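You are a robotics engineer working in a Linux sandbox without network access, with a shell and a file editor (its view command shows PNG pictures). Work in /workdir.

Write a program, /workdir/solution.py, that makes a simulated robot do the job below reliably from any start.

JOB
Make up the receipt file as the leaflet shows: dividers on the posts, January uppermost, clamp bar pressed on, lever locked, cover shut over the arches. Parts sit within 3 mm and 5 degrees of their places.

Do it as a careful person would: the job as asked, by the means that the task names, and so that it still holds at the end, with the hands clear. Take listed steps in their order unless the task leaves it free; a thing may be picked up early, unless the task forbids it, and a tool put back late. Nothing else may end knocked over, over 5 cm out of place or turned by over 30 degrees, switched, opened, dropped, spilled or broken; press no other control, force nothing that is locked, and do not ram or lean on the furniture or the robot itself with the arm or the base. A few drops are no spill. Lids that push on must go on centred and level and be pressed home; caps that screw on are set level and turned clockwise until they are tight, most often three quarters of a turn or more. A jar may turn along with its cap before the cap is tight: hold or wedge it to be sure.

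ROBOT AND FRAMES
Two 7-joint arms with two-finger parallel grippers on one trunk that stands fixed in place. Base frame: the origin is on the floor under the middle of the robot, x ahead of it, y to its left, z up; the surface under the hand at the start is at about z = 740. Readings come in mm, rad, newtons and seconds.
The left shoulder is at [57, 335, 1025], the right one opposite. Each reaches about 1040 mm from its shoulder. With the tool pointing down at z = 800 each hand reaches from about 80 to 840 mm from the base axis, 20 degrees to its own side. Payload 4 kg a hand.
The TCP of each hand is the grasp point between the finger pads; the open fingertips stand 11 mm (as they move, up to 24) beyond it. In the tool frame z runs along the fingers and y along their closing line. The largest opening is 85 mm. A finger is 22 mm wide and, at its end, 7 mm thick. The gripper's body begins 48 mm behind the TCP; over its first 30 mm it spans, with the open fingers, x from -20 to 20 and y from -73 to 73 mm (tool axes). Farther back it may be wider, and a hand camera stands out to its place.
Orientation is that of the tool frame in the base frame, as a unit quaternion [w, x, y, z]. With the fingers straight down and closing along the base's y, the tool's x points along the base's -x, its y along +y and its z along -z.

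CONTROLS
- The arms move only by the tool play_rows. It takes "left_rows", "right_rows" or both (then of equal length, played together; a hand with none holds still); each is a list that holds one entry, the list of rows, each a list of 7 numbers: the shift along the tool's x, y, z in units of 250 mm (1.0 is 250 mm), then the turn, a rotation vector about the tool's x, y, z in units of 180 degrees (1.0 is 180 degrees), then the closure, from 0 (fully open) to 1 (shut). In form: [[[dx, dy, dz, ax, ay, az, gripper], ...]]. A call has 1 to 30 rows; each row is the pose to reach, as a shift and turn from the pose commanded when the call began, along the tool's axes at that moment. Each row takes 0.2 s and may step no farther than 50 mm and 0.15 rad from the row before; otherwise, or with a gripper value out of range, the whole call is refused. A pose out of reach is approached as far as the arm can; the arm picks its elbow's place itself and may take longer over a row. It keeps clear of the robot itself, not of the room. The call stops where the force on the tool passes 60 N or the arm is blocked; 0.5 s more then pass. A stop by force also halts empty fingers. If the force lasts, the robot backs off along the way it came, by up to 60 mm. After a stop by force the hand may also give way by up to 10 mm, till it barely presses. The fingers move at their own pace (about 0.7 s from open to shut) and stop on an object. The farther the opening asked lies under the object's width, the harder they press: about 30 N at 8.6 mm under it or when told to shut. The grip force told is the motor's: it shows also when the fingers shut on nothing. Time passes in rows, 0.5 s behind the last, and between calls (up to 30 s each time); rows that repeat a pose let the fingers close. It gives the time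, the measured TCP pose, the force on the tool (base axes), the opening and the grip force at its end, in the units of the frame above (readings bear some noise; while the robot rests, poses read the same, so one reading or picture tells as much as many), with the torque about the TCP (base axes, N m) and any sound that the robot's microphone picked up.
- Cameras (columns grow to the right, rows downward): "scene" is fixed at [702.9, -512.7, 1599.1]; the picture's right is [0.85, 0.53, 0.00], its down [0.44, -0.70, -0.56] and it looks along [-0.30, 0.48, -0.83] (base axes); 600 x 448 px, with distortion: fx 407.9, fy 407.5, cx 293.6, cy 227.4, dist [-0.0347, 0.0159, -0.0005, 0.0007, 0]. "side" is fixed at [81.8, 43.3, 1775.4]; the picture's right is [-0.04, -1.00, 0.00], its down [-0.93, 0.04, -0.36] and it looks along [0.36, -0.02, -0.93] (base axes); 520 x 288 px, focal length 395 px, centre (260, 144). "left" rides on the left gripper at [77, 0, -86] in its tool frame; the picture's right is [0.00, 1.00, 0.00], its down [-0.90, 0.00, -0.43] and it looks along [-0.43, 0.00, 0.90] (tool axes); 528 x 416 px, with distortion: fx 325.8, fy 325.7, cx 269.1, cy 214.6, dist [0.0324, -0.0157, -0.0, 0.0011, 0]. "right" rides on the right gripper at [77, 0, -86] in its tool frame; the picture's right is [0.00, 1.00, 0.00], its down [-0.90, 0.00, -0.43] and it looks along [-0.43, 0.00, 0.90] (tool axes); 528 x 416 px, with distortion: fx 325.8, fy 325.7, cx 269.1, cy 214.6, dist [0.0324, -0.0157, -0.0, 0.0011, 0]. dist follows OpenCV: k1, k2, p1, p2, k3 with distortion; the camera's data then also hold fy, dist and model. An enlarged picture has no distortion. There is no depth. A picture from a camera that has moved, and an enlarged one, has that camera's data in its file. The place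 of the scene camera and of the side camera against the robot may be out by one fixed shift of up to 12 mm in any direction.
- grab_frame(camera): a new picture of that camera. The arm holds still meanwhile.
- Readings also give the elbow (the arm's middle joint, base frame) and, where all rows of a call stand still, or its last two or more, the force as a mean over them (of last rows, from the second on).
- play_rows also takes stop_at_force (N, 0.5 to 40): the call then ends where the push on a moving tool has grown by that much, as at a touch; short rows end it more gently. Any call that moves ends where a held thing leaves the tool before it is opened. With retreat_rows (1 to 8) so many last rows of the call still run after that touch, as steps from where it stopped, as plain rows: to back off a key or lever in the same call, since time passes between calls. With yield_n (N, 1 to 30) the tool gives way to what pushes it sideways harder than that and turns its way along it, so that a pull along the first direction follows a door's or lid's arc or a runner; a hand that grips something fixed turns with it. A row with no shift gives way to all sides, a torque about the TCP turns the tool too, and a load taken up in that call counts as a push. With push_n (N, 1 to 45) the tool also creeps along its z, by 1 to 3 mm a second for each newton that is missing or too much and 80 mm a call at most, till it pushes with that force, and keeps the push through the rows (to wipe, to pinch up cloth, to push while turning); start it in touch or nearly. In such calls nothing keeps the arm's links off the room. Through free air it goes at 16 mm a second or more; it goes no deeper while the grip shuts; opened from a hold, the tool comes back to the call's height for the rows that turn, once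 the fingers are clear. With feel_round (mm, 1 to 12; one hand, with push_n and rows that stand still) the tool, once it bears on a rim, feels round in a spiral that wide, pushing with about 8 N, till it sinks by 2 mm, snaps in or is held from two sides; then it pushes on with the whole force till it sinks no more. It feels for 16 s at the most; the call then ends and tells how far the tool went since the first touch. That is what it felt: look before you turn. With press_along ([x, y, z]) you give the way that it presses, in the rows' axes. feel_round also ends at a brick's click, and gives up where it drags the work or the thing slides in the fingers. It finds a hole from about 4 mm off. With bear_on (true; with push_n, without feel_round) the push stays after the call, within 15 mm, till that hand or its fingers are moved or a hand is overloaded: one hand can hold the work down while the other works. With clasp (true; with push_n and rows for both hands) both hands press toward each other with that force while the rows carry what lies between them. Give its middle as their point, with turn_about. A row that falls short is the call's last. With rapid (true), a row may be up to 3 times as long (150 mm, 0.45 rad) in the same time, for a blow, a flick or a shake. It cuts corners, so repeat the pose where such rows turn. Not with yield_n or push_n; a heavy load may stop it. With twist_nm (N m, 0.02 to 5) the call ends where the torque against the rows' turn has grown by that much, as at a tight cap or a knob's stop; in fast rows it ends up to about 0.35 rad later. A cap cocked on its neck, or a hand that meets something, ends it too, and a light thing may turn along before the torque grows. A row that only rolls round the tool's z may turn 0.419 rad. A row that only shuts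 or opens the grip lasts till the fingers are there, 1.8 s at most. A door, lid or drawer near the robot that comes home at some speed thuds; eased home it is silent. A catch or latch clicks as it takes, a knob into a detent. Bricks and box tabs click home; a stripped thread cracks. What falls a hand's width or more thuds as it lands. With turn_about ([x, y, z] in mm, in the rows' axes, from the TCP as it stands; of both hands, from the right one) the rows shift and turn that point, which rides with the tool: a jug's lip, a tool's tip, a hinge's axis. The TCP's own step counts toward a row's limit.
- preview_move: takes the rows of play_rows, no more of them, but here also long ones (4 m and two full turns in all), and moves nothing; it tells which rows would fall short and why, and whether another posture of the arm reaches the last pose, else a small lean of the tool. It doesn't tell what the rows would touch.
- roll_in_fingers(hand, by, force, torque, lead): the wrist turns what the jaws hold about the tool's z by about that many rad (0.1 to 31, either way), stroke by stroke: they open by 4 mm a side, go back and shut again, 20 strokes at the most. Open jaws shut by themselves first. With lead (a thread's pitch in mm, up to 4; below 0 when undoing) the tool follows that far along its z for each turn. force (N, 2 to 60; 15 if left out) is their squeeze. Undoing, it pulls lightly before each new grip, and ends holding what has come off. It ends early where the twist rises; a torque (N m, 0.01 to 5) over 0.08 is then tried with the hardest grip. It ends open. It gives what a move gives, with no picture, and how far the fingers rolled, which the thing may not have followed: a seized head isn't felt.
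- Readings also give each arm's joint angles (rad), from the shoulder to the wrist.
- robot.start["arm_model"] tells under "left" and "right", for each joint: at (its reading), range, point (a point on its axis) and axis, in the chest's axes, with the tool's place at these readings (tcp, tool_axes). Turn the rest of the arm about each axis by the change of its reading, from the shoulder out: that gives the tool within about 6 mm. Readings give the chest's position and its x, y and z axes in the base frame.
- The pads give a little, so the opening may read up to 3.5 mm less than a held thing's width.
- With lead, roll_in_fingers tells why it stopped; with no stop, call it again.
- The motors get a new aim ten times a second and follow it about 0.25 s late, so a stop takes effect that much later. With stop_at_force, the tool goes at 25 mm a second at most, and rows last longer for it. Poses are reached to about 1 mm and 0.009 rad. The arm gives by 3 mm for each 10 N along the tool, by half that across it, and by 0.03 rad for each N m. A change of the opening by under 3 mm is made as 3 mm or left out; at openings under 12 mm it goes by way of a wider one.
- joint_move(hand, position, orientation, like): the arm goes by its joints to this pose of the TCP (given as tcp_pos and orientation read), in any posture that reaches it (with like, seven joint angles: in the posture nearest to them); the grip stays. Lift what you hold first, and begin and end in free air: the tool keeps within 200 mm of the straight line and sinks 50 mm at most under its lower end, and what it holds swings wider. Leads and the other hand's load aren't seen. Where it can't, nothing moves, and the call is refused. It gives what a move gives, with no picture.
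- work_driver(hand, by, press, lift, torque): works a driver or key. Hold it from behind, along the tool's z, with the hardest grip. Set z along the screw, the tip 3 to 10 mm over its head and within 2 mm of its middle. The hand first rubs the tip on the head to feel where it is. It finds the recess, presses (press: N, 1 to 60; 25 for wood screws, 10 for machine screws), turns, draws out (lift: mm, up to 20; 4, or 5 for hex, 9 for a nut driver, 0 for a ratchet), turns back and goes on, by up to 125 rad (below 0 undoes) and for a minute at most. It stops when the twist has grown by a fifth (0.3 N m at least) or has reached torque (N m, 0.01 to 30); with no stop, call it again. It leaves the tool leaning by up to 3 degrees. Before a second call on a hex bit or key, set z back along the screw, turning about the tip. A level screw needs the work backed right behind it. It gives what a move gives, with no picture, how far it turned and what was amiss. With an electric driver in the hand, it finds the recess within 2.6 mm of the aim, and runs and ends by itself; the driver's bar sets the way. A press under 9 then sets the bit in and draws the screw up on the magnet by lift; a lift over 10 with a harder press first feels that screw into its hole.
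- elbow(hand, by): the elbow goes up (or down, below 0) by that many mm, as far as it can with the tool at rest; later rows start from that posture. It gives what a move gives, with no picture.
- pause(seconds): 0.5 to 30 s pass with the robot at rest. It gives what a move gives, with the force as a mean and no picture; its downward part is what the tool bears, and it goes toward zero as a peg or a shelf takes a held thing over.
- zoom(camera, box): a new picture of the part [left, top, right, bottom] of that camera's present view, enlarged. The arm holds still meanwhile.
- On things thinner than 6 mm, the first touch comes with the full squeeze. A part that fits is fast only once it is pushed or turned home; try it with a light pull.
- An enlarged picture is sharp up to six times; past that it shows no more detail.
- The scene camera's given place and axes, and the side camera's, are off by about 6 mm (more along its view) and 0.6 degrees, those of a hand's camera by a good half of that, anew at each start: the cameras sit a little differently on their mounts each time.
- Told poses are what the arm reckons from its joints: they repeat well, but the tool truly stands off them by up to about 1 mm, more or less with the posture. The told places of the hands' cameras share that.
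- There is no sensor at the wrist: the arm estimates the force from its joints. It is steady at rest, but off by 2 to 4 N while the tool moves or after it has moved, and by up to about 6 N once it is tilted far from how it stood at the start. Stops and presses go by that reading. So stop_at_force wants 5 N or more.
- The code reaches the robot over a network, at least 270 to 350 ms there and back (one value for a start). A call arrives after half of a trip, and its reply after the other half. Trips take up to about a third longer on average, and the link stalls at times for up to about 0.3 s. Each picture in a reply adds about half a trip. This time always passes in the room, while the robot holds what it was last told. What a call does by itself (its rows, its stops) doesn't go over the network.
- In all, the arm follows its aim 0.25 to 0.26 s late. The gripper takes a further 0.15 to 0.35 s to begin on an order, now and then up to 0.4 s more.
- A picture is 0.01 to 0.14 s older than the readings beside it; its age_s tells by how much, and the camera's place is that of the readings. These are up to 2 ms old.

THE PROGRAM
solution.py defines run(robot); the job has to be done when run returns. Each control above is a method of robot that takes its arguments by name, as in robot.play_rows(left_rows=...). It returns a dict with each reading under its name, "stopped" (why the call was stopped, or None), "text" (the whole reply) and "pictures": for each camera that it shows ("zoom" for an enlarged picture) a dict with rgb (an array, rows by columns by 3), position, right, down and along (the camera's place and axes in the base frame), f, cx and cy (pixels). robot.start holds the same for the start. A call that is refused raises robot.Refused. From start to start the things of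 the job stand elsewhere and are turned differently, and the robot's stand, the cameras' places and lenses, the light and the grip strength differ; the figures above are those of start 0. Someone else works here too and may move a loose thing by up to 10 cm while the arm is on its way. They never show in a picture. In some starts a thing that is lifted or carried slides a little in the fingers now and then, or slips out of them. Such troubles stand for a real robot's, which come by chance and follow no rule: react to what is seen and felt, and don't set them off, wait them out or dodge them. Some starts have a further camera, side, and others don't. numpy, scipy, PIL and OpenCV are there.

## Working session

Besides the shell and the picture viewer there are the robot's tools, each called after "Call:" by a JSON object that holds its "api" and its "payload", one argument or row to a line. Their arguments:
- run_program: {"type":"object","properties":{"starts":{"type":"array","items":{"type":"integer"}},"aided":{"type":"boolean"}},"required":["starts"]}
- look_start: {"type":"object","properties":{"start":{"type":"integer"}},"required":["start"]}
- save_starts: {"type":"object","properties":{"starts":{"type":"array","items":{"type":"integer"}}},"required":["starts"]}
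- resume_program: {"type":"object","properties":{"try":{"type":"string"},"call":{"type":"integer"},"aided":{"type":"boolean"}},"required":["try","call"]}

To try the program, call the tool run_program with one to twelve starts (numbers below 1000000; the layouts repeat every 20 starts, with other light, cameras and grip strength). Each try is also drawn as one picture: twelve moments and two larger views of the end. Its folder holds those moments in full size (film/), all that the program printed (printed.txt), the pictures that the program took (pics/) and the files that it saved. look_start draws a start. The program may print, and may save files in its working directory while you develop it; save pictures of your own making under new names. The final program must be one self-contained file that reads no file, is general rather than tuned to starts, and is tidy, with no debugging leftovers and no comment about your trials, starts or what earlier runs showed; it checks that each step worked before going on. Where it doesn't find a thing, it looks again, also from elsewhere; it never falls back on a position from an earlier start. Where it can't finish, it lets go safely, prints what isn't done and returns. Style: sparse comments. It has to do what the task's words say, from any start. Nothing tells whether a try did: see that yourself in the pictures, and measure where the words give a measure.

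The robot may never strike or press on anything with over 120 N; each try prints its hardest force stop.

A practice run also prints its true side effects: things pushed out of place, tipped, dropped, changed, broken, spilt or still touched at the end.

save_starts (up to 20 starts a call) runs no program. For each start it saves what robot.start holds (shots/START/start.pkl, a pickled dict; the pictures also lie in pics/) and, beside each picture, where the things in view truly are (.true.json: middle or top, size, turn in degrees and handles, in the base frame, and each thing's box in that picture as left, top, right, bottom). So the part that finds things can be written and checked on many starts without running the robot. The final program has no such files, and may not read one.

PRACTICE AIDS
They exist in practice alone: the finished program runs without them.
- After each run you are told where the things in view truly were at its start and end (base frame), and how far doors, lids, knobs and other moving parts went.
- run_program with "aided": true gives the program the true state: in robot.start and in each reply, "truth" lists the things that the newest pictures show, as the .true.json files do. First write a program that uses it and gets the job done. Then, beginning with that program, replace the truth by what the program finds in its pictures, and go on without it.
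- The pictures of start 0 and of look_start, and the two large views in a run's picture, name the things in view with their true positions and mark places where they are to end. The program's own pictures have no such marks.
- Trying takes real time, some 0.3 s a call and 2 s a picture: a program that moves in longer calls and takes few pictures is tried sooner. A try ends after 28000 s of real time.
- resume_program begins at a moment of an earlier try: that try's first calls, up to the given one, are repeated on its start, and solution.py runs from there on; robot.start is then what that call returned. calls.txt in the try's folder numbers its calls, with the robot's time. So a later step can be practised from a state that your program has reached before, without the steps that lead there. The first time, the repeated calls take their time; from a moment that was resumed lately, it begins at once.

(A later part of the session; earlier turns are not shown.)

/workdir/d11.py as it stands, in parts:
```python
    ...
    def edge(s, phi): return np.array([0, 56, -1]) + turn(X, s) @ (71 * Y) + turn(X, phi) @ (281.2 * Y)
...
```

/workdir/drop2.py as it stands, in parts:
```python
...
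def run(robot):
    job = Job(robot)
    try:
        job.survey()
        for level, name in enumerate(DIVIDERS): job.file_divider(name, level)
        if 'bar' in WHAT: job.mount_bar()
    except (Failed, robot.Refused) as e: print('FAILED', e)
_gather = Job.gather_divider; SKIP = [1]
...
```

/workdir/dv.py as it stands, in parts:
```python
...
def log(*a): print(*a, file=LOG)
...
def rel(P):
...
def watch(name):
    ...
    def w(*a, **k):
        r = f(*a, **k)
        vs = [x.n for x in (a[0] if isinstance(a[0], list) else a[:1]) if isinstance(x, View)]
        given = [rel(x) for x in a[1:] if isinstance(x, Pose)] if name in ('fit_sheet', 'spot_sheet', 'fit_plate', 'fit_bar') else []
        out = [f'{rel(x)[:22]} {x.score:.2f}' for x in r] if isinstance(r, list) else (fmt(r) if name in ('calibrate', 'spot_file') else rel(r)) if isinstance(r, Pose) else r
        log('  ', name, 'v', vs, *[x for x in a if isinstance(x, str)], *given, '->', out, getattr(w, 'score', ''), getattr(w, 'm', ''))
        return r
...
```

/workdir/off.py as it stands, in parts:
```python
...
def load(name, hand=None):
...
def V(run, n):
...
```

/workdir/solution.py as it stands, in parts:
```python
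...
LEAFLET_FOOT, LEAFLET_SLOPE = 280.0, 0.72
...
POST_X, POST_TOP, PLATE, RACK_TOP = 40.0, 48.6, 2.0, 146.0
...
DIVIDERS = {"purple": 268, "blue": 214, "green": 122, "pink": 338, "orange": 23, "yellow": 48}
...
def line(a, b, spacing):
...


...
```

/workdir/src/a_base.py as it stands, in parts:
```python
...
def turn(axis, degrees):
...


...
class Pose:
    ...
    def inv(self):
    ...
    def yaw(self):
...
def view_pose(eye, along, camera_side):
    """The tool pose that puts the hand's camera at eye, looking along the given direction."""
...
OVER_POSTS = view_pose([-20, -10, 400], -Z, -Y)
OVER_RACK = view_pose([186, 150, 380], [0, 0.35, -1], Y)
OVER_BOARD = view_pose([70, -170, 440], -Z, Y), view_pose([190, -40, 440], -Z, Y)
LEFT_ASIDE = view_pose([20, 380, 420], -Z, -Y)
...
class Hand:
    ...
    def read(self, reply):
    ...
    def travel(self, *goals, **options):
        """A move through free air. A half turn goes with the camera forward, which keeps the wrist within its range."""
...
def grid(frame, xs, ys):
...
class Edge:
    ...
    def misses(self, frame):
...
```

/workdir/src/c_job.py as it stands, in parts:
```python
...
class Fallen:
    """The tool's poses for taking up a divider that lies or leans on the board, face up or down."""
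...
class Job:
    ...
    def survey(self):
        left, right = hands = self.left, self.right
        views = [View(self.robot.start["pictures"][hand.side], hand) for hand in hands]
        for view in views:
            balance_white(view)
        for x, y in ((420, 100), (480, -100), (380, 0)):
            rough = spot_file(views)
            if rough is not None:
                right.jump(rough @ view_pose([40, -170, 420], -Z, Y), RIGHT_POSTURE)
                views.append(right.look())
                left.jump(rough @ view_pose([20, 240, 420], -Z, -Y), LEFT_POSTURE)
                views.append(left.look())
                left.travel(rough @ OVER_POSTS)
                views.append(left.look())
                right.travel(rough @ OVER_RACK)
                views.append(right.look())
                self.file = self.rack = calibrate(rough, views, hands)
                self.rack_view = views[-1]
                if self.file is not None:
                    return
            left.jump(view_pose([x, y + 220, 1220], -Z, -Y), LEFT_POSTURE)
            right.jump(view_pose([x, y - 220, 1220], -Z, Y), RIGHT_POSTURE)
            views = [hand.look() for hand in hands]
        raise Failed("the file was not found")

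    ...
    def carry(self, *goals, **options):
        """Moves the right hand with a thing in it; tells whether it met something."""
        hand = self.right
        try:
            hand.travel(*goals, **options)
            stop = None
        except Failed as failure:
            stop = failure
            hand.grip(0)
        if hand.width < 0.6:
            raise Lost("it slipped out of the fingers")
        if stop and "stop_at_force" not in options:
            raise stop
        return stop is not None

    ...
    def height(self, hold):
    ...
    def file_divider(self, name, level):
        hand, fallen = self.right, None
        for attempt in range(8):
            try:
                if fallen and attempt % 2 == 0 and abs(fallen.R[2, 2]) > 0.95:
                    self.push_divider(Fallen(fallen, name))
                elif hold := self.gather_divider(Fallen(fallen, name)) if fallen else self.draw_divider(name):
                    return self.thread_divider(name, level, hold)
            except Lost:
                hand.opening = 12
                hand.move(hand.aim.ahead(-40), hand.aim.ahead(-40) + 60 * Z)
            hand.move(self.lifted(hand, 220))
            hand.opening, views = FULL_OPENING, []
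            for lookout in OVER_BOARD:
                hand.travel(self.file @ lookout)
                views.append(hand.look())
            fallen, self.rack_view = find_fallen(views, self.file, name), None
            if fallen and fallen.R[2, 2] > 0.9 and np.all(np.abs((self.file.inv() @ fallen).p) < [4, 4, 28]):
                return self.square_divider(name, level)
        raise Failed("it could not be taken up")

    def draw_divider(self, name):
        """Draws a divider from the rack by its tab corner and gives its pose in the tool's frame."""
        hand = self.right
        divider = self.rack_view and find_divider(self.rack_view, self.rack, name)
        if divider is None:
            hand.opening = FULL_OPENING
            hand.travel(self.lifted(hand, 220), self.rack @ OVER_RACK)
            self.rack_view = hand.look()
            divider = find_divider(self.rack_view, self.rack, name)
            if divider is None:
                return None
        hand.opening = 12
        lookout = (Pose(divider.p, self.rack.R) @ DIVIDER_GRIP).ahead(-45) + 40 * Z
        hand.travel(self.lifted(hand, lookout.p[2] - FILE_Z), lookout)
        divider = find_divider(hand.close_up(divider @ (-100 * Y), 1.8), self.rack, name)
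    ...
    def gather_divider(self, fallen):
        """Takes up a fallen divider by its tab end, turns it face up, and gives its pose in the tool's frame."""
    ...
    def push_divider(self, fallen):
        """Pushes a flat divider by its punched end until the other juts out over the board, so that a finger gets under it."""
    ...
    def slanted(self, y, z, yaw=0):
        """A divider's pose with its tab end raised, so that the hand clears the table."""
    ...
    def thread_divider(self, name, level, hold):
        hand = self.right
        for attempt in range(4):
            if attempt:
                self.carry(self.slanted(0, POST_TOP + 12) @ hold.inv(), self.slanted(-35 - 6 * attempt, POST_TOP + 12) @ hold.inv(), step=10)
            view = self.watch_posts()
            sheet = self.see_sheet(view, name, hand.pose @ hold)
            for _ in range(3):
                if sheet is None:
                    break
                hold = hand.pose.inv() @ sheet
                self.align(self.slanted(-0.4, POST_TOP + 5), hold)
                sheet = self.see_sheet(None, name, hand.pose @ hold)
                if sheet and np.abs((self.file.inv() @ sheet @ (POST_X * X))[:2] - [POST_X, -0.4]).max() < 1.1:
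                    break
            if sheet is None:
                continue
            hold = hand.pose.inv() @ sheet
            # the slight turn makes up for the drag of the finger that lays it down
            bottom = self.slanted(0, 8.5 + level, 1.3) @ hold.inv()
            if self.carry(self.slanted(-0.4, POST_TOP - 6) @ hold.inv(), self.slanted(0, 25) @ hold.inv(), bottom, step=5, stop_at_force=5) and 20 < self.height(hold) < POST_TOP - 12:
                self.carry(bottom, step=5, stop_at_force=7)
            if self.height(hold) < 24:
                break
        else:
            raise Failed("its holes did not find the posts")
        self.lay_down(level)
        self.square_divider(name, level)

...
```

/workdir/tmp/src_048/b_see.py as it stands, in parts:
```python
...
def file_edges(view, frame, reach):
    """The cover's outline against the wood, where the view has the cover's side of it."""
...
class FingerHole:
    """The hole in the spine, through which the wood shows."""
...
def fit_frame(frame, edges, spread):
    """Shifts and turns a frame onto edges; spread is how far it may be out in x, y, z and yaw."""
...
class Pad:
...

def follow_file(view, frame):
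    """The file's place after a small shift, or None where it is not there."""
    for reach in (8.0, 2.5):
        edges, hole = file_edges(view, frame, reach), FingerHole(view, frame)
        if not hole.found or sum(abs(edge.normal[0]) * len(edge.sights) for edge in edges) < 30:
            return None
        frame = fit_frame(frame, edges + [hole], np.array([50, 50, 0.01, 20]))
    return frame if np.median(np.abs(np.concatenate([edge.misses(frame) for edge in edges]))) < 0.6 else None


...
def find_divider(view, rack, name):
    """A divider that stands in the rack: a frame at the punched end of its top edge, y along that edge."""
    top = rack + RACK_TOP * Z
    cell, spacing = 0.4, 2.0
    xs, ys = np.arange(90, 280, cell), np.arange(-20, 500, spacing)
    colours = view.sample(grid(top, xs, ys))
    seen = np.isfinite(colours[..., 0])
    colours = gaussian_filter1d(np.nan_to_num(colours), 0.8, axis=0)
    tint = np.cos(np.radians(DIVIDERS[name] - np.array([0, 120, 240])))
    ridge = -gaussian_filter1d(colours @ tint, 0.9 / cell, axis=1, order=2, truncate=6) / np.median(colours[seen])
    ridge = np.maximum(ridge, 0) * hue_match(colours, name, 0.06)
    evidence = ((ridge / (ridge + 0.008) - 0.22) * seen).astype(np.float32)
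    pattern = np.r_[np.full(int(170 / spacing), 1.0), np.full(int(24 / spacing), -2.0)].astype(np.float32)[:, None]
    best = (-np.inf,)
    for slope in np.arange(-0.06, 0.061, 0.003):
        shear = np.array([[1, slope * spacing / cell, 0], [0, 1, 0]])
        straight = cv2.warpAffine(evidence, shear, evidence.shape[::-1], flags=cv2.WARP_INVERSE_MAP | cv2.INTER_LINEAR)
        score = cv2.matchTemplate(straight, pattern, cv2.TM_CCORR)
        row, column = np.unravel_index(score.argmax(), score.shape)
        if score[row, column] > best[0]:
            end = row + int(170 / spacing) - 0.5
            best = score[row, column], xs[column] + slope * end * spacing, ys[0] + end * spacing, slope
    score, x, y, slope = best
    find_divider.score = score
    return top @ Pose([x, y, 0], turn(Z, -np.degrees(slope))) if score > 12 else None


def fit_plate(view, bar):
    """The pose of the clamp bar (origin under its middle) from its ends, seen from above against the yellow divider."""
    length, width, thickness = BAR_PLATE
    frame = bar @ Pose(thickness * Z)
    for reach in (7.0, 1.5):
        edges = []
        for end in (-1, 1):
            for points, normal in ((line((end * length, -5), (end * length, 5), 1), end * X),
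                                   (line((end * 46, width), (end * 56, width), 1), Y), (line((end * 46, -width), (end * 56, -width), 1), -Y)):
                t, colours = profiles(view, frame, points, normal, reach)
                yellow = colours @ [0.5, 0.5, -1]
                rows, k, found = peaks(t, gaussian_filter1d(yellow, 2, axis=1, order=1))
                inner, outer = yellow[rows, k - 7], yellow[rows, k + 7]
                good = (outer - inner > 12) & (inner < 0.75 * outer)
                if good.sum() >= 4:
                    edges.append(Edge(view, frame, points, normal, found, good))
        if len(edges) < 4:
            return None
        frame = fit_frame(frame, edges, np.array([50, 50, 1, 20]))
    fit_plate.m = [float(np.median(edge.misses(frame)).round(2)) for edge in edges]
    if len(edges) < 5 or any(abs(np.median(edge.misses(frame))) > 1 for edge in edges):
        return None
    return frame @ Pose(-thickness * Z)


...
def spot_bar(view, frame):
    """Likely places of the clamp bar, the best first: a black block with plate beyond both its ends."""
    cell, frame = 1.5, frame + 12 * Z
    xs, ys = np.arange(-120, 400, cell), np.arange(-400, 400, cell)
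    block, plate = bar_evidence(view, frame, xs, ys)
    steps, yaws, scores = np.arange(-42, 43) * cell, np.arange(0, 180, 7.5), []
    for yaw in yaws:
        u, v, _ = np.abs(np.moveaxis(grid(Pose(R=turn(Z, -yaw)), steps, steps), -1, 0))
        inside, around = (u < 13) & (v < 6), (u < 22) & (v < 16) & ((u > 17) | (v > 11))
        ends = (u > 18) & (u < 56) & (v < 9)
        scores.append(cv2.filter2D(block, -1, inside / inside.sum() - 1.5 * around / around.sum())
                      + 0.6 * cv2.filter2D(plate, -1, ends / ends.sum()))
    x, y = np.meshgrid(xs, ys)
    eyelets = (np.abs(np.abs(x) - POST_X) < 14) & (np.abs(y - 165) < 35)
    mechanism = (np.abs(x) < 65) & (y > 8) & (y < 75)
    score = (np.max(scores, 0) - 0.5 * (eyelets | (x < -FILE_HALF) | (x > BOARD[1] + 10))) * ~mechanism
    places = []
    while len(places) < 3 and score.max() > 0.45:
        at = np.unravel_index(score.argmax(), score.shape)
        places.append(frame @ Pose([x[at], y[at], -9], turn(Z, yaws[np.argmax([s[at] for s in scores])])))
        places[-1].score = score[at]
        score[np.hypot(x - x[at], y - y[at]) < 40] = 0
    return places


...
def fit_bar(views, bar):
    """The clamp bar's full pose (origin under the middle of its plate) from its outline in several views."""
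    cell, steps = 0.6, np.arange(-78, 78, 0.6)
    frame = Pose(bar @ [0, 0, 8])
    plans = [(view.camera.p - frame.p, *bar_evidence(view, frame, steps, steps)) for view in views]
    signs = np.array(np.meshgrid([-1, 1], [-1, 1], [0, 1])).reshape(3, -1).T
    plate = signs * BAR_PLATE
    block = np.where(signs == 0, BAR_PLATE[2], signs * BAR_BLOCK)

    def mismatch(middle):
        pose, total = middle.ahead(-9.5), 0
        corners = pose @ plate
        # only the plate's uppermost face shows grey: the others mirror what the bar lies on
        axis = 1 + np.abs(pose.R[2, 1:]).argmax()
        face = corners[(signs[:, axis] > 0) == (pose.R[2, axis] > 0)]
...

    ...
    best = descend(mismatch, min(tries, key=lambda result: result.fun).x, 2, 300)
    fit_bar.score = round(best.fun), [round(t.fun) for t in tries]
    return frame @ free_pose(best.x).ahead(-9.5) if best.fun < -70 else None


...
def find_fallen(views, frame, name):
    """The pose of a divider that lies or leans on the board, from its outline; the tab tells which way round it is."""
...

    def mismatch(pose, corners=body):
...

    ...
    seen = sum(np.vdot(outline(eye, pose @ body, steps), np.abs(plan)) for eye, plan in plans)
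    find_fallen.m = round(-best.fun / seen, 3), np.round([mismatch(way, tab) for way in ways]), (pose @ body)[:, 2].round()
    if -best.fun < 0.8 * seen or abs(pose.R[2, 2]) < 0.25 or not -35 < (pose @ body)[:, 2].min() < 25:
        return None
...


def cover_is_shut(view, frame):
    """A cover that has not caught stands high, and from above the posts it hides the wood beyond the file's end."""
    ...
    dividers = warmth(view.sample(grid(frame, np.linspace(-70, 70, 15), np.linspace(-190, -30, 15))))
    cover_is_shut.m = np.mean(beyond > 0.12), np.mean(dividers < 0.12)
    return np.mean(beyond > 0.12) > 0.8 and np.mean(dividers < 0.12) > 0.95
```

View /workdir/tmp/m.png

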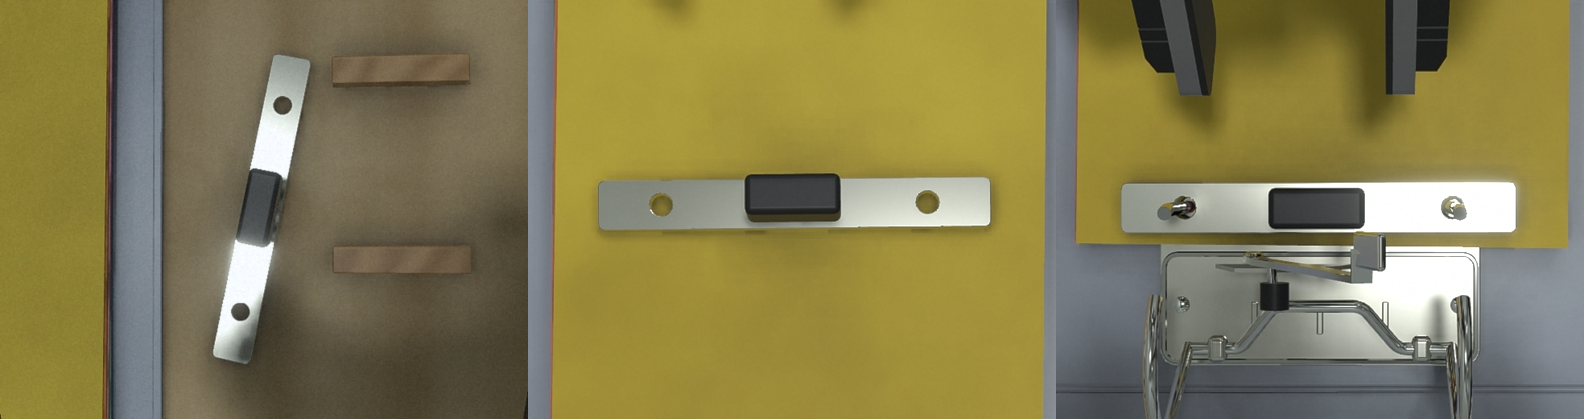

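```bash
cd /workdir && python - <<'E'
def edit(p, pairs):
    s=open(p).read()
    for a,b in pairs:
        assert s.count(a)==1,(s.count(a),a)
        s=s.replace(a,b)
    open(p,'w').write(s)
edit('src/b_see.py', [
("    find_divider.score = score\n",""),
("    fit_plate.m = [float(np.median(edge.misses(frame)).round(2)) for edge in edges]\n",""),
("        places[-1].score = score[at]\n",""),
("    fit_bar.score = round(best.fun), [round(t.fun) for t in tries]\n",""),
("    find_fallen.m = round(-best.fun / seen, 3), np.round([mismatch(way, tab) for way in ways]), (pose @ body)[:, 2].round()\n",""),
("    cover_is_shut.m = np.mean(beyond > 0.12), np.mean(dividers < 0.12)\n",""),
('''def follow_file(view, frame):
    """The file's place after a small shift, or None where it is not there."""
    for reach in (8.0, 2.5):
        edges, hole = file_edges(view, frame, reach), FingerHole(view, frame)
        if not hole.found or sum(abs(edge.normal[0]) * len(edge.sights) for edge in edges) < 30:
            return None
        frame = fit_frame(frame, edges + [hole], np.array([50, 50, 0.01, 20]))
    return frame if np.median(np.abs(np.concatenate([edge.misses(frame) for edge in edges]))) < 0.6 else None
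''','''def fit_file(view, frame):
    """The file's place after a small shift, or None where it is not there."""
    for reach in (8.0, 2.5):
        hole = FingerHole(view, frame)
        edges = file_edges(view, frame, reach) if hole.found else []
        if sum(abs(edge.normal[0]) * len(edge.sights) for edge in edges) < 30:
            return None
        frame = fit_frame(frame, edges + [hole], np.array([50, 50, 0.01, 20]))
    return frame if np.median(np.abs(np.concatenate([edge.misses(frame) for edge in edges]))) < 0.6 else None


def follow_file(view, frame):
    """The file's place, sought ever farther from where it last lay."""
    shifts = grid(Pose(), np.arange(-96, 97, 12), np.arange(-96, 97, 16)).reshape(-1, 3)
    return next(filter(None, (fit_file(view, frame + shift) for shift in sorted(shifts, key=np.linalg.norm))), None)
'''),
])
edit('src/a_base.py', [
("OVER_RACK = view_pose([186, 150, 380], [0, 0.35, -1], Y)\n",
 "OVER_RACK = [view_pose(eye, [0, 0.35, -1], Y) for eye in ([186, 150, 380], [165, 115, 385], [207, 130, 370])]\n"),
])
edit('src/c_job.py', [
("right.travel(rough @ OVER_RACK)","right.travel(rough @ OVER_RACK[0])"),
("if fallen else self.draw_divider(name):","if fallen else self.draw_divider(name, OVER_RACK[attempt % 3]):"),
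("def draw_divider(self, name):","def draw_divider(self, name, overlook):"),
("self.rack @ OVER_RACK)","self.rack @ overlook)"),
])
edit('dv.py', [("f'{rel(x)[:22]} {x.score:.2f}'","rel(x)[:22]")])
E
cat off.py | head -30; grep -c "follow_file.*None" runs/04[89]*/log.txt; grep "follow_file" runs/033_start71/log.txt | cut -c1-80;  python - <<'E'
import re
s=''.join(open(f'/workdir/src/{n}.py').read() for n in ('a_base','b_see','c_job'))
for n in sorted(set(re.findall(r'\b[A-Z][A-Z_]{2,}\b',s))|set(re.findall(r'def (\w+)',s))):
    if len(re.findall(r'\b'+n+r'\b',s))<2: print('unused',n)
print(max(len(l) for l in s.split('\n')), sum(len(l)>130 for l in s.split('\n')))
E
```

```text
import glob, pickle
for _f in sorted(glob.glob('/workdir/src/*.py')): exec(compile(open(_f).read(), _f, 'exec'))
exec(open('/workdir/dev.py').read())
class FakeHand:
    def __init__(s, side, e=None, w=None): s.side = side; s.mount_error = np.zeros(6) if e is None else e; s.white = np.ones(3, np.float32) if w is None else w
def load(name, hand=None):
    d = pickle.load(open(name + '.pkl', 'rb'))
    if 'told' not in d: return View(d, hand)
    v = View.__new__(View); v.__dict__.update(d); v.rgb = v.rgb.astype(np.float32); v.told = Pose(*d['told']); v.hand = hand or FakeHand(*d['hand']); return v
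def plan(view, frame, xr, yr, res=4, g=10, gain=1.3):
    im = np.nan_to_num(view.sample(grid(frame, np.arange(*xr, 1 / res), np.arange(yr[1], yr[0], -1 / res))))
    im = (255 * (im / 255) ** (1 / gain)).astype(np.uint8).copy()
    if g:
        ov = im.copy()
        for a in np.arange(np.ceil(xr[0] / g) * g, xr[1], g):
            x = int(round((a - xr[0]) * res)); cv2.line(ov, (x, 0), (x, im.shape[0]), (0, 255, 255), 1); cv2.putText(im, str(int(a)), (x + 2, 10), 0, 0.35, (255, 255, 0))
        for a in np.arange(np.ceil(yr[0] / g) * g, yr[1], g):
            y = int(round((yr[1] - a) * res)); cv2.line(ov, (0, y), (im.shape[1], y), (0, 255, 255), 1); cv2.putText(im, str(int(a)), (2, y - 2), 0, 0.35, (255, 255, 0))
        im = cv2.addWeighted(im, 0.8, ov, 0.2, 0)
    return im
np.set_printoptions(suppress=True, linewidth=200)

def tool_of(v):
    a=np.radians(25.5)
    return v.told@Pose(CAMERA_AT,np.column_stack([Y,[-np.cos(a),0,-np.sin(a)],[-np.sin(a),0,np.cos(a)]])).inv()
import json

def setup14(n):
    d = f'/workdir/runs/014_start{n}/'
    p, Rm, le, re_ = pickle.load(open(d + 'cal.pk', 'rb'))
runs/048_start1/log.txt:0
runs/048_start6/log.txt:0
runs/048_start8/log.txt:0
runs/049_start60/log.txt:0
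runs/049_start66/log.txt:0
runs/049_start73/log.txt:0
   follow_file v [9] -> [0.2, 0.2, -0.0] rv[0.0, 0.0, 0.1]  
   follow_file v [12] -> [-0.1, -0.1, -0.0] rv[0.0, 0.0, -0.0]  
   follow_file v [16] -> [0.1, -0.0, -0.0] rv[0.0, 0.0, 0.0]  
   follow_file v [19] -> [-0.1, -0.0, -0.0] rv[0.0, 0.0, -0.0]  
   follow_file v [23] -> [0.0, 0.0, 0.0] rv[0.0, 0.0, 0.0]  
   follow_file v [26] -> [-0.1, 0.1, -0.0] rv[0.0, 0.0, -0.0]  
   follow_file v [30] -> [-0.0, -0.1, -0.0] rv[0.0, 0.0, 0.0]  
   follow_file v [33] -> [-0.1, 0.1, -0.0] rv[0.0, 0.0, -0.0]  
   follow_file v [37] -> [0.1, 0.0, -0.0] rv[0.0, 0.0, 0.0]  
   follow_file v [40] -> [-0.0, -0.0, -0.0] rv[0.0, 0.0, -0.0]  
   follow_file v [44] -> [0.1, -0.0, -0.0] rv[0.0, 0.0, 0.0]  
   follow_file v [47] -> [-0.1, 0.1, -0.0] rv[0.0, 0.0, -0.0]  
   follow_file v [54] -> [-0.2, -0.3, -0.0] rv[0.0, 0.0, -0.0]  
   follow_file v [56] -> [-0.0, 0.2, -0.0] rv[0.0, 0.0, 0.0]  
   follow_file v [59] -> [0.1, -0.1, -0.0] rv[0.0, 0.0, 0.0]  
   follow_file v [60] -> [0.2, 0.0, -0.0] rv[0.0, 0.0, 0.1]  
unused CHAIN_APPROX_SIMPLE
unused LINE_AA
unused MORPH_OPEN
unused RETR_EXTERNAL
unused WARP_INVERSE_MAP
unused __add__
unused __matmul__
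unused run
183 10
```

```bash
cd /workdir && cat > t17.py <<'E'
exec(open('off.py').read())
import re
rng=np.random.default_rng(0); errs=[]; none=0; T=0
for f in sorted(glob.glob('runs/033*/log.txt')):
    run=f.split('/')[1]
    for n in re.findall(r'follow_file v \[(\d+)\]', open(f).read())[::2]:
        v=V(run,int(n)); v=v[0] if isinstance(v,tuple) else v
        F=Pose(*pickle.load(open(f'runs/{run}/v/{n}.pk','rb'))['file'])
        F=follow_file(v,F)
        s=np.r_[rng.uniform(-70,70,2),0]*rng.choice([0.3,1]); t=time.time()
        G=follow_file(v,Pose(F.p+s,turn(Z,rng.uniform(-2,2))@F.R)); T=max(T,time.time()-t)
        if G is None: none+=1; continue
        e=(F.inv()@G); errs.append([*e.p[:2],e.yaw()])
        if np.abs(errs[-1]).max()>0.6: print(run,n,s.round(),np.round(errs[-1],1))
print(len(errs),none,np.abs(errs).max(0).round(2),T)
E
python t17.py; awk 'length>130{print FILENAME":"FNR": "length}' src/*.py
```

```text
033_start60 44 [-28. -11.   0.] [-0.8 -0.3 -0.3]
033_start74 9 [53.  1.  0.] [3.9 2.  1.9]
033_start74 41 [-15.   7.   0.] [-1.4 -0.5 -0.5]
033_start76 63 [-52. -60.   0.] [-0.8 -0.2 -0.3]
64 0 [3.9  2.   1.89] 0.16048526763916016
src/b_see.py:40: 131
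src/b_see.py:139: 135
src/b_see.py:180: 132
src/b_see.py:227: 142
src/c_job.py:104: 134
src/c_job.py:161: 144
src/c_job.py:237: 141
src/c_job.py:253: 183
src/c_job.py:497: 137
src/c_job.py:555: 134
```

```bash
cd /workdir && sed -i 's/    for reach in (8.0, 2.5):/    for reach in (8.0, 8.0, 5.0, 2.5):/' src/b_see.py && python t17.py; sed -n '40p;139p;180p;227p' src/b_see.py; sed -n '104p;161p;237p;253p;497p;555p' src/c_job.py
```

```text
64 0 [0. 0. 0.] 0.18278050422668457
        good = (outer - inner > 0.12) & (outer - inner < 0.42) & (np.abs(inner + 0.05) < 0.13) & (colours[rows, k - 7].sum(1) > 90)
    h, s, v = np.moveaxis(cv2.cvtColor(np.nan_to_num(colours).reshape(1, -1, 3).astype(np.float32) / 255, cv2.COLOR_RGB2HSV)[0], -1, 0)
                               (line((-half, -50), (-half, margin - 4), 2.5), -X), (line((half, -50), (half, margin - 4), 2.5), X)):
                                   (line((end * 46, width), (end * 56, width), 1), Y), (line((end * 46, -width), (end * 56, -width), 1), -Y)):
                elif hold := self.gather_divider(Fallen(fallen, name)) if fallen else self.draw_divider(name, OVER_RACK[attempt % 3]):
            if np.all(across < LEAFLET_FOOT + LEAFLET_SLOPE * height) and all(map(hand.reaches, poses + [self.slanted(-20, 30) @ fallen.grip])):
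                self.carry(self.slanted(0, POST_TOP + 12) @ hold.inv(), self.slanted(-35 - 6 * attempt, POST_TOP + 12) @ hold.inv(), step=10)
            if self.carry(self.slanted(-0.4, POST_TOP - 6) @ hold.inv(), self.slanted(0, 25) @ hold.inv(), bottom, step=5, stop_at_force=5) and 20 < self.height(hold) < POST_TOP - 12:
        hand.travel(hand.aim + 15 * Z, hand.aim + self.file.R @ [0, 40, 30], self.file @ Pose([0, 330, 340], self.file.R.T @ hand.aim.R))
    steps += [(f"put the {name} divider on the posts", partial(job.file_divider, name, level)) for level, name in enumerate(DIVIDERS)]
```

```bash
cd /workdir && python - <<'E'
def edit(p, pairs):
    s=open(p).read()
    for a,b in pairs:
        assert s.count(a)==1,(s.count(a),a)
        s=s.replace(a,b)
    open(p,'w').write(s)
edit('src/b_see.py', [
("""        good = (outer - inner > 0.12) & (outer - inner < 0.42) & (np.abs(inner + 0.05) < 0.13) & (colours[rows, k - 7].sum(1) > 90)
""","""        cover = (np.abs(inner + 0.05) < 0.13) & (colours[rows, k - 7].sum(1) > 90)
        good = cover & (outer - inner > 0.12) & (outer - inner < 0.42)
"""),
("""    h, s, v = np.moveaxis(cv2.cvtColor(np.nan_to_num(colours).reshape(1, -1, 3).astype(np.float32) / 255, cv2.COLOR_RGB2HSV)[0], -1, 0)
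""","""    rgb = np.nan_to_num(colours).reshape(1, -1, 3).astype(np.float32) / 255
    h, s, v = cv2.cvtColor(rgb, cv2.COLOR_RGB2HSV)[0].T
"""),
("""                               (line((-half, -50), (-half, margin - 4), 2.5), -X), (line((half, -50), (half, margin - 4), 2.5), X)):
""","""                               (line((-half, -50), (-half, margin - 4), 2.5), -X),
                               (line((half, -50), (half, margin - 4), 2.5), X)):
"""),
("""(end * 56, width), 1), Y), (line(""","""(end * 56, width), 1), Y),
                                   (line("""),
])
edit('src/c_job.py', [
("""                if fallen and attempt % 2 == 0 and abs(fallen.R[2, 2]) > 0.95:
                    self.push_divider(Fallen(fallen, name))
                elif hold := self.gather_divider(Fallen(fallen, name)) if fallen else self.draw_divider(name, OVER_RACK[attempt % 3]):
                    return self.thread_divider(name, level, hold)
""","""                if fallen is None:
                    if hold := self.draw_divider(name, OVER_RACK[attempt % 3]):
                        return self.thread_divider(name, level, hold)
                elif attempt % 2 == 0 and abs(fallen.R[2, 2]) > 0.95:
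                    self.push_divider(Fallen(fallen, name))
                else:
                    return self.thread_divider(name, level, self.gather_divider(Fallen(fallen, name)))
"""),
("""            if np.all(across < LEAFLET_FOOT + LEAFLET_SLOPE * height) and all(map(hand.reaches, poses + [self.slanted(-20, 30) @ fallen.grip])):
""","""            poses.append(self.slanted(-20, 30) @ fallen.grip)
            if np.all(across < LEAFLET_FOOT + LEAFLET_SLOPE * height) and all(map(hand.reaches, poses)):
"""),
("""        hand = self.right
        for attempt in range(4):
            if attempt:
                self.carry(self.slanted(0, POST_TOP + 12) @ hold.inv(), self.slanted(-35 - 6 * attempt, POST_TOP + 12) @ hold.inv(), step=10)
""","""        hand = self.right

        def tool(y, z, yaw=0):
            return self.slanted(y, z, yaw) @ hold.inv()

        for attempt in range(4):
            if attempt:
                self.carry(tool(0, POST_TOP + 12), tool(-35 - 6 * attempt, POST_TOP + 12), step=10)
"""),
("""            bottom = self.slanted(0, 8.5 + level, 1.3) @ hold.inv()
            if self.carry(self.slanted(-0.4, POST_TOP - 6) @ hold.inv(), self.slanted(0, 25) @ hold.inv(), bottom, step=5, stop_at_force=5) and 20 < self.height(hold) < POST_TOP - 12:
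""","""            bottom = tool(0, 8.5 + level, 1.3)
            stopped = self.carry(tool(-0.4, POST_TOP - 6), tool(0, 25), bottom, step=5, stop_at_force=5)
            if stopped and 20 < self.height(hold) < POST_TOP - 12:
"""),
("""        hand.travel(hand.aim + 15 * Z, hand.aim + self.file.R @ [0, 40, 30], self.file @ Pose([0, 330, 340], self.file.R.T @ hand.aim.R))
""","""        hand.travel(hand.aim + 15 * Z, hand.aim + self.file.R @ [0, 40, 30], Pose(self.file @ [0, 330, 340], hand.aim.R))
"""),
("""    steps += [(f"put the {name} divider on the posts", partial(job.file_divider, name, level)) for level, name in enumerate(DIVIDERS)]
""","""    for level, name in enumerate(DIVIDERS):
        steps.append((f"put the {name} divider on the posts", partial(job.file_divider, name, level)))
"""),
])
E
./build.sh dv.py && python -c "import solution" && rm -f log.txt; python -m pyflakes solution.py 2>&1 | head; cp -r src tmp/src_051
```

```text
python3.13: No module named pyflakes
```

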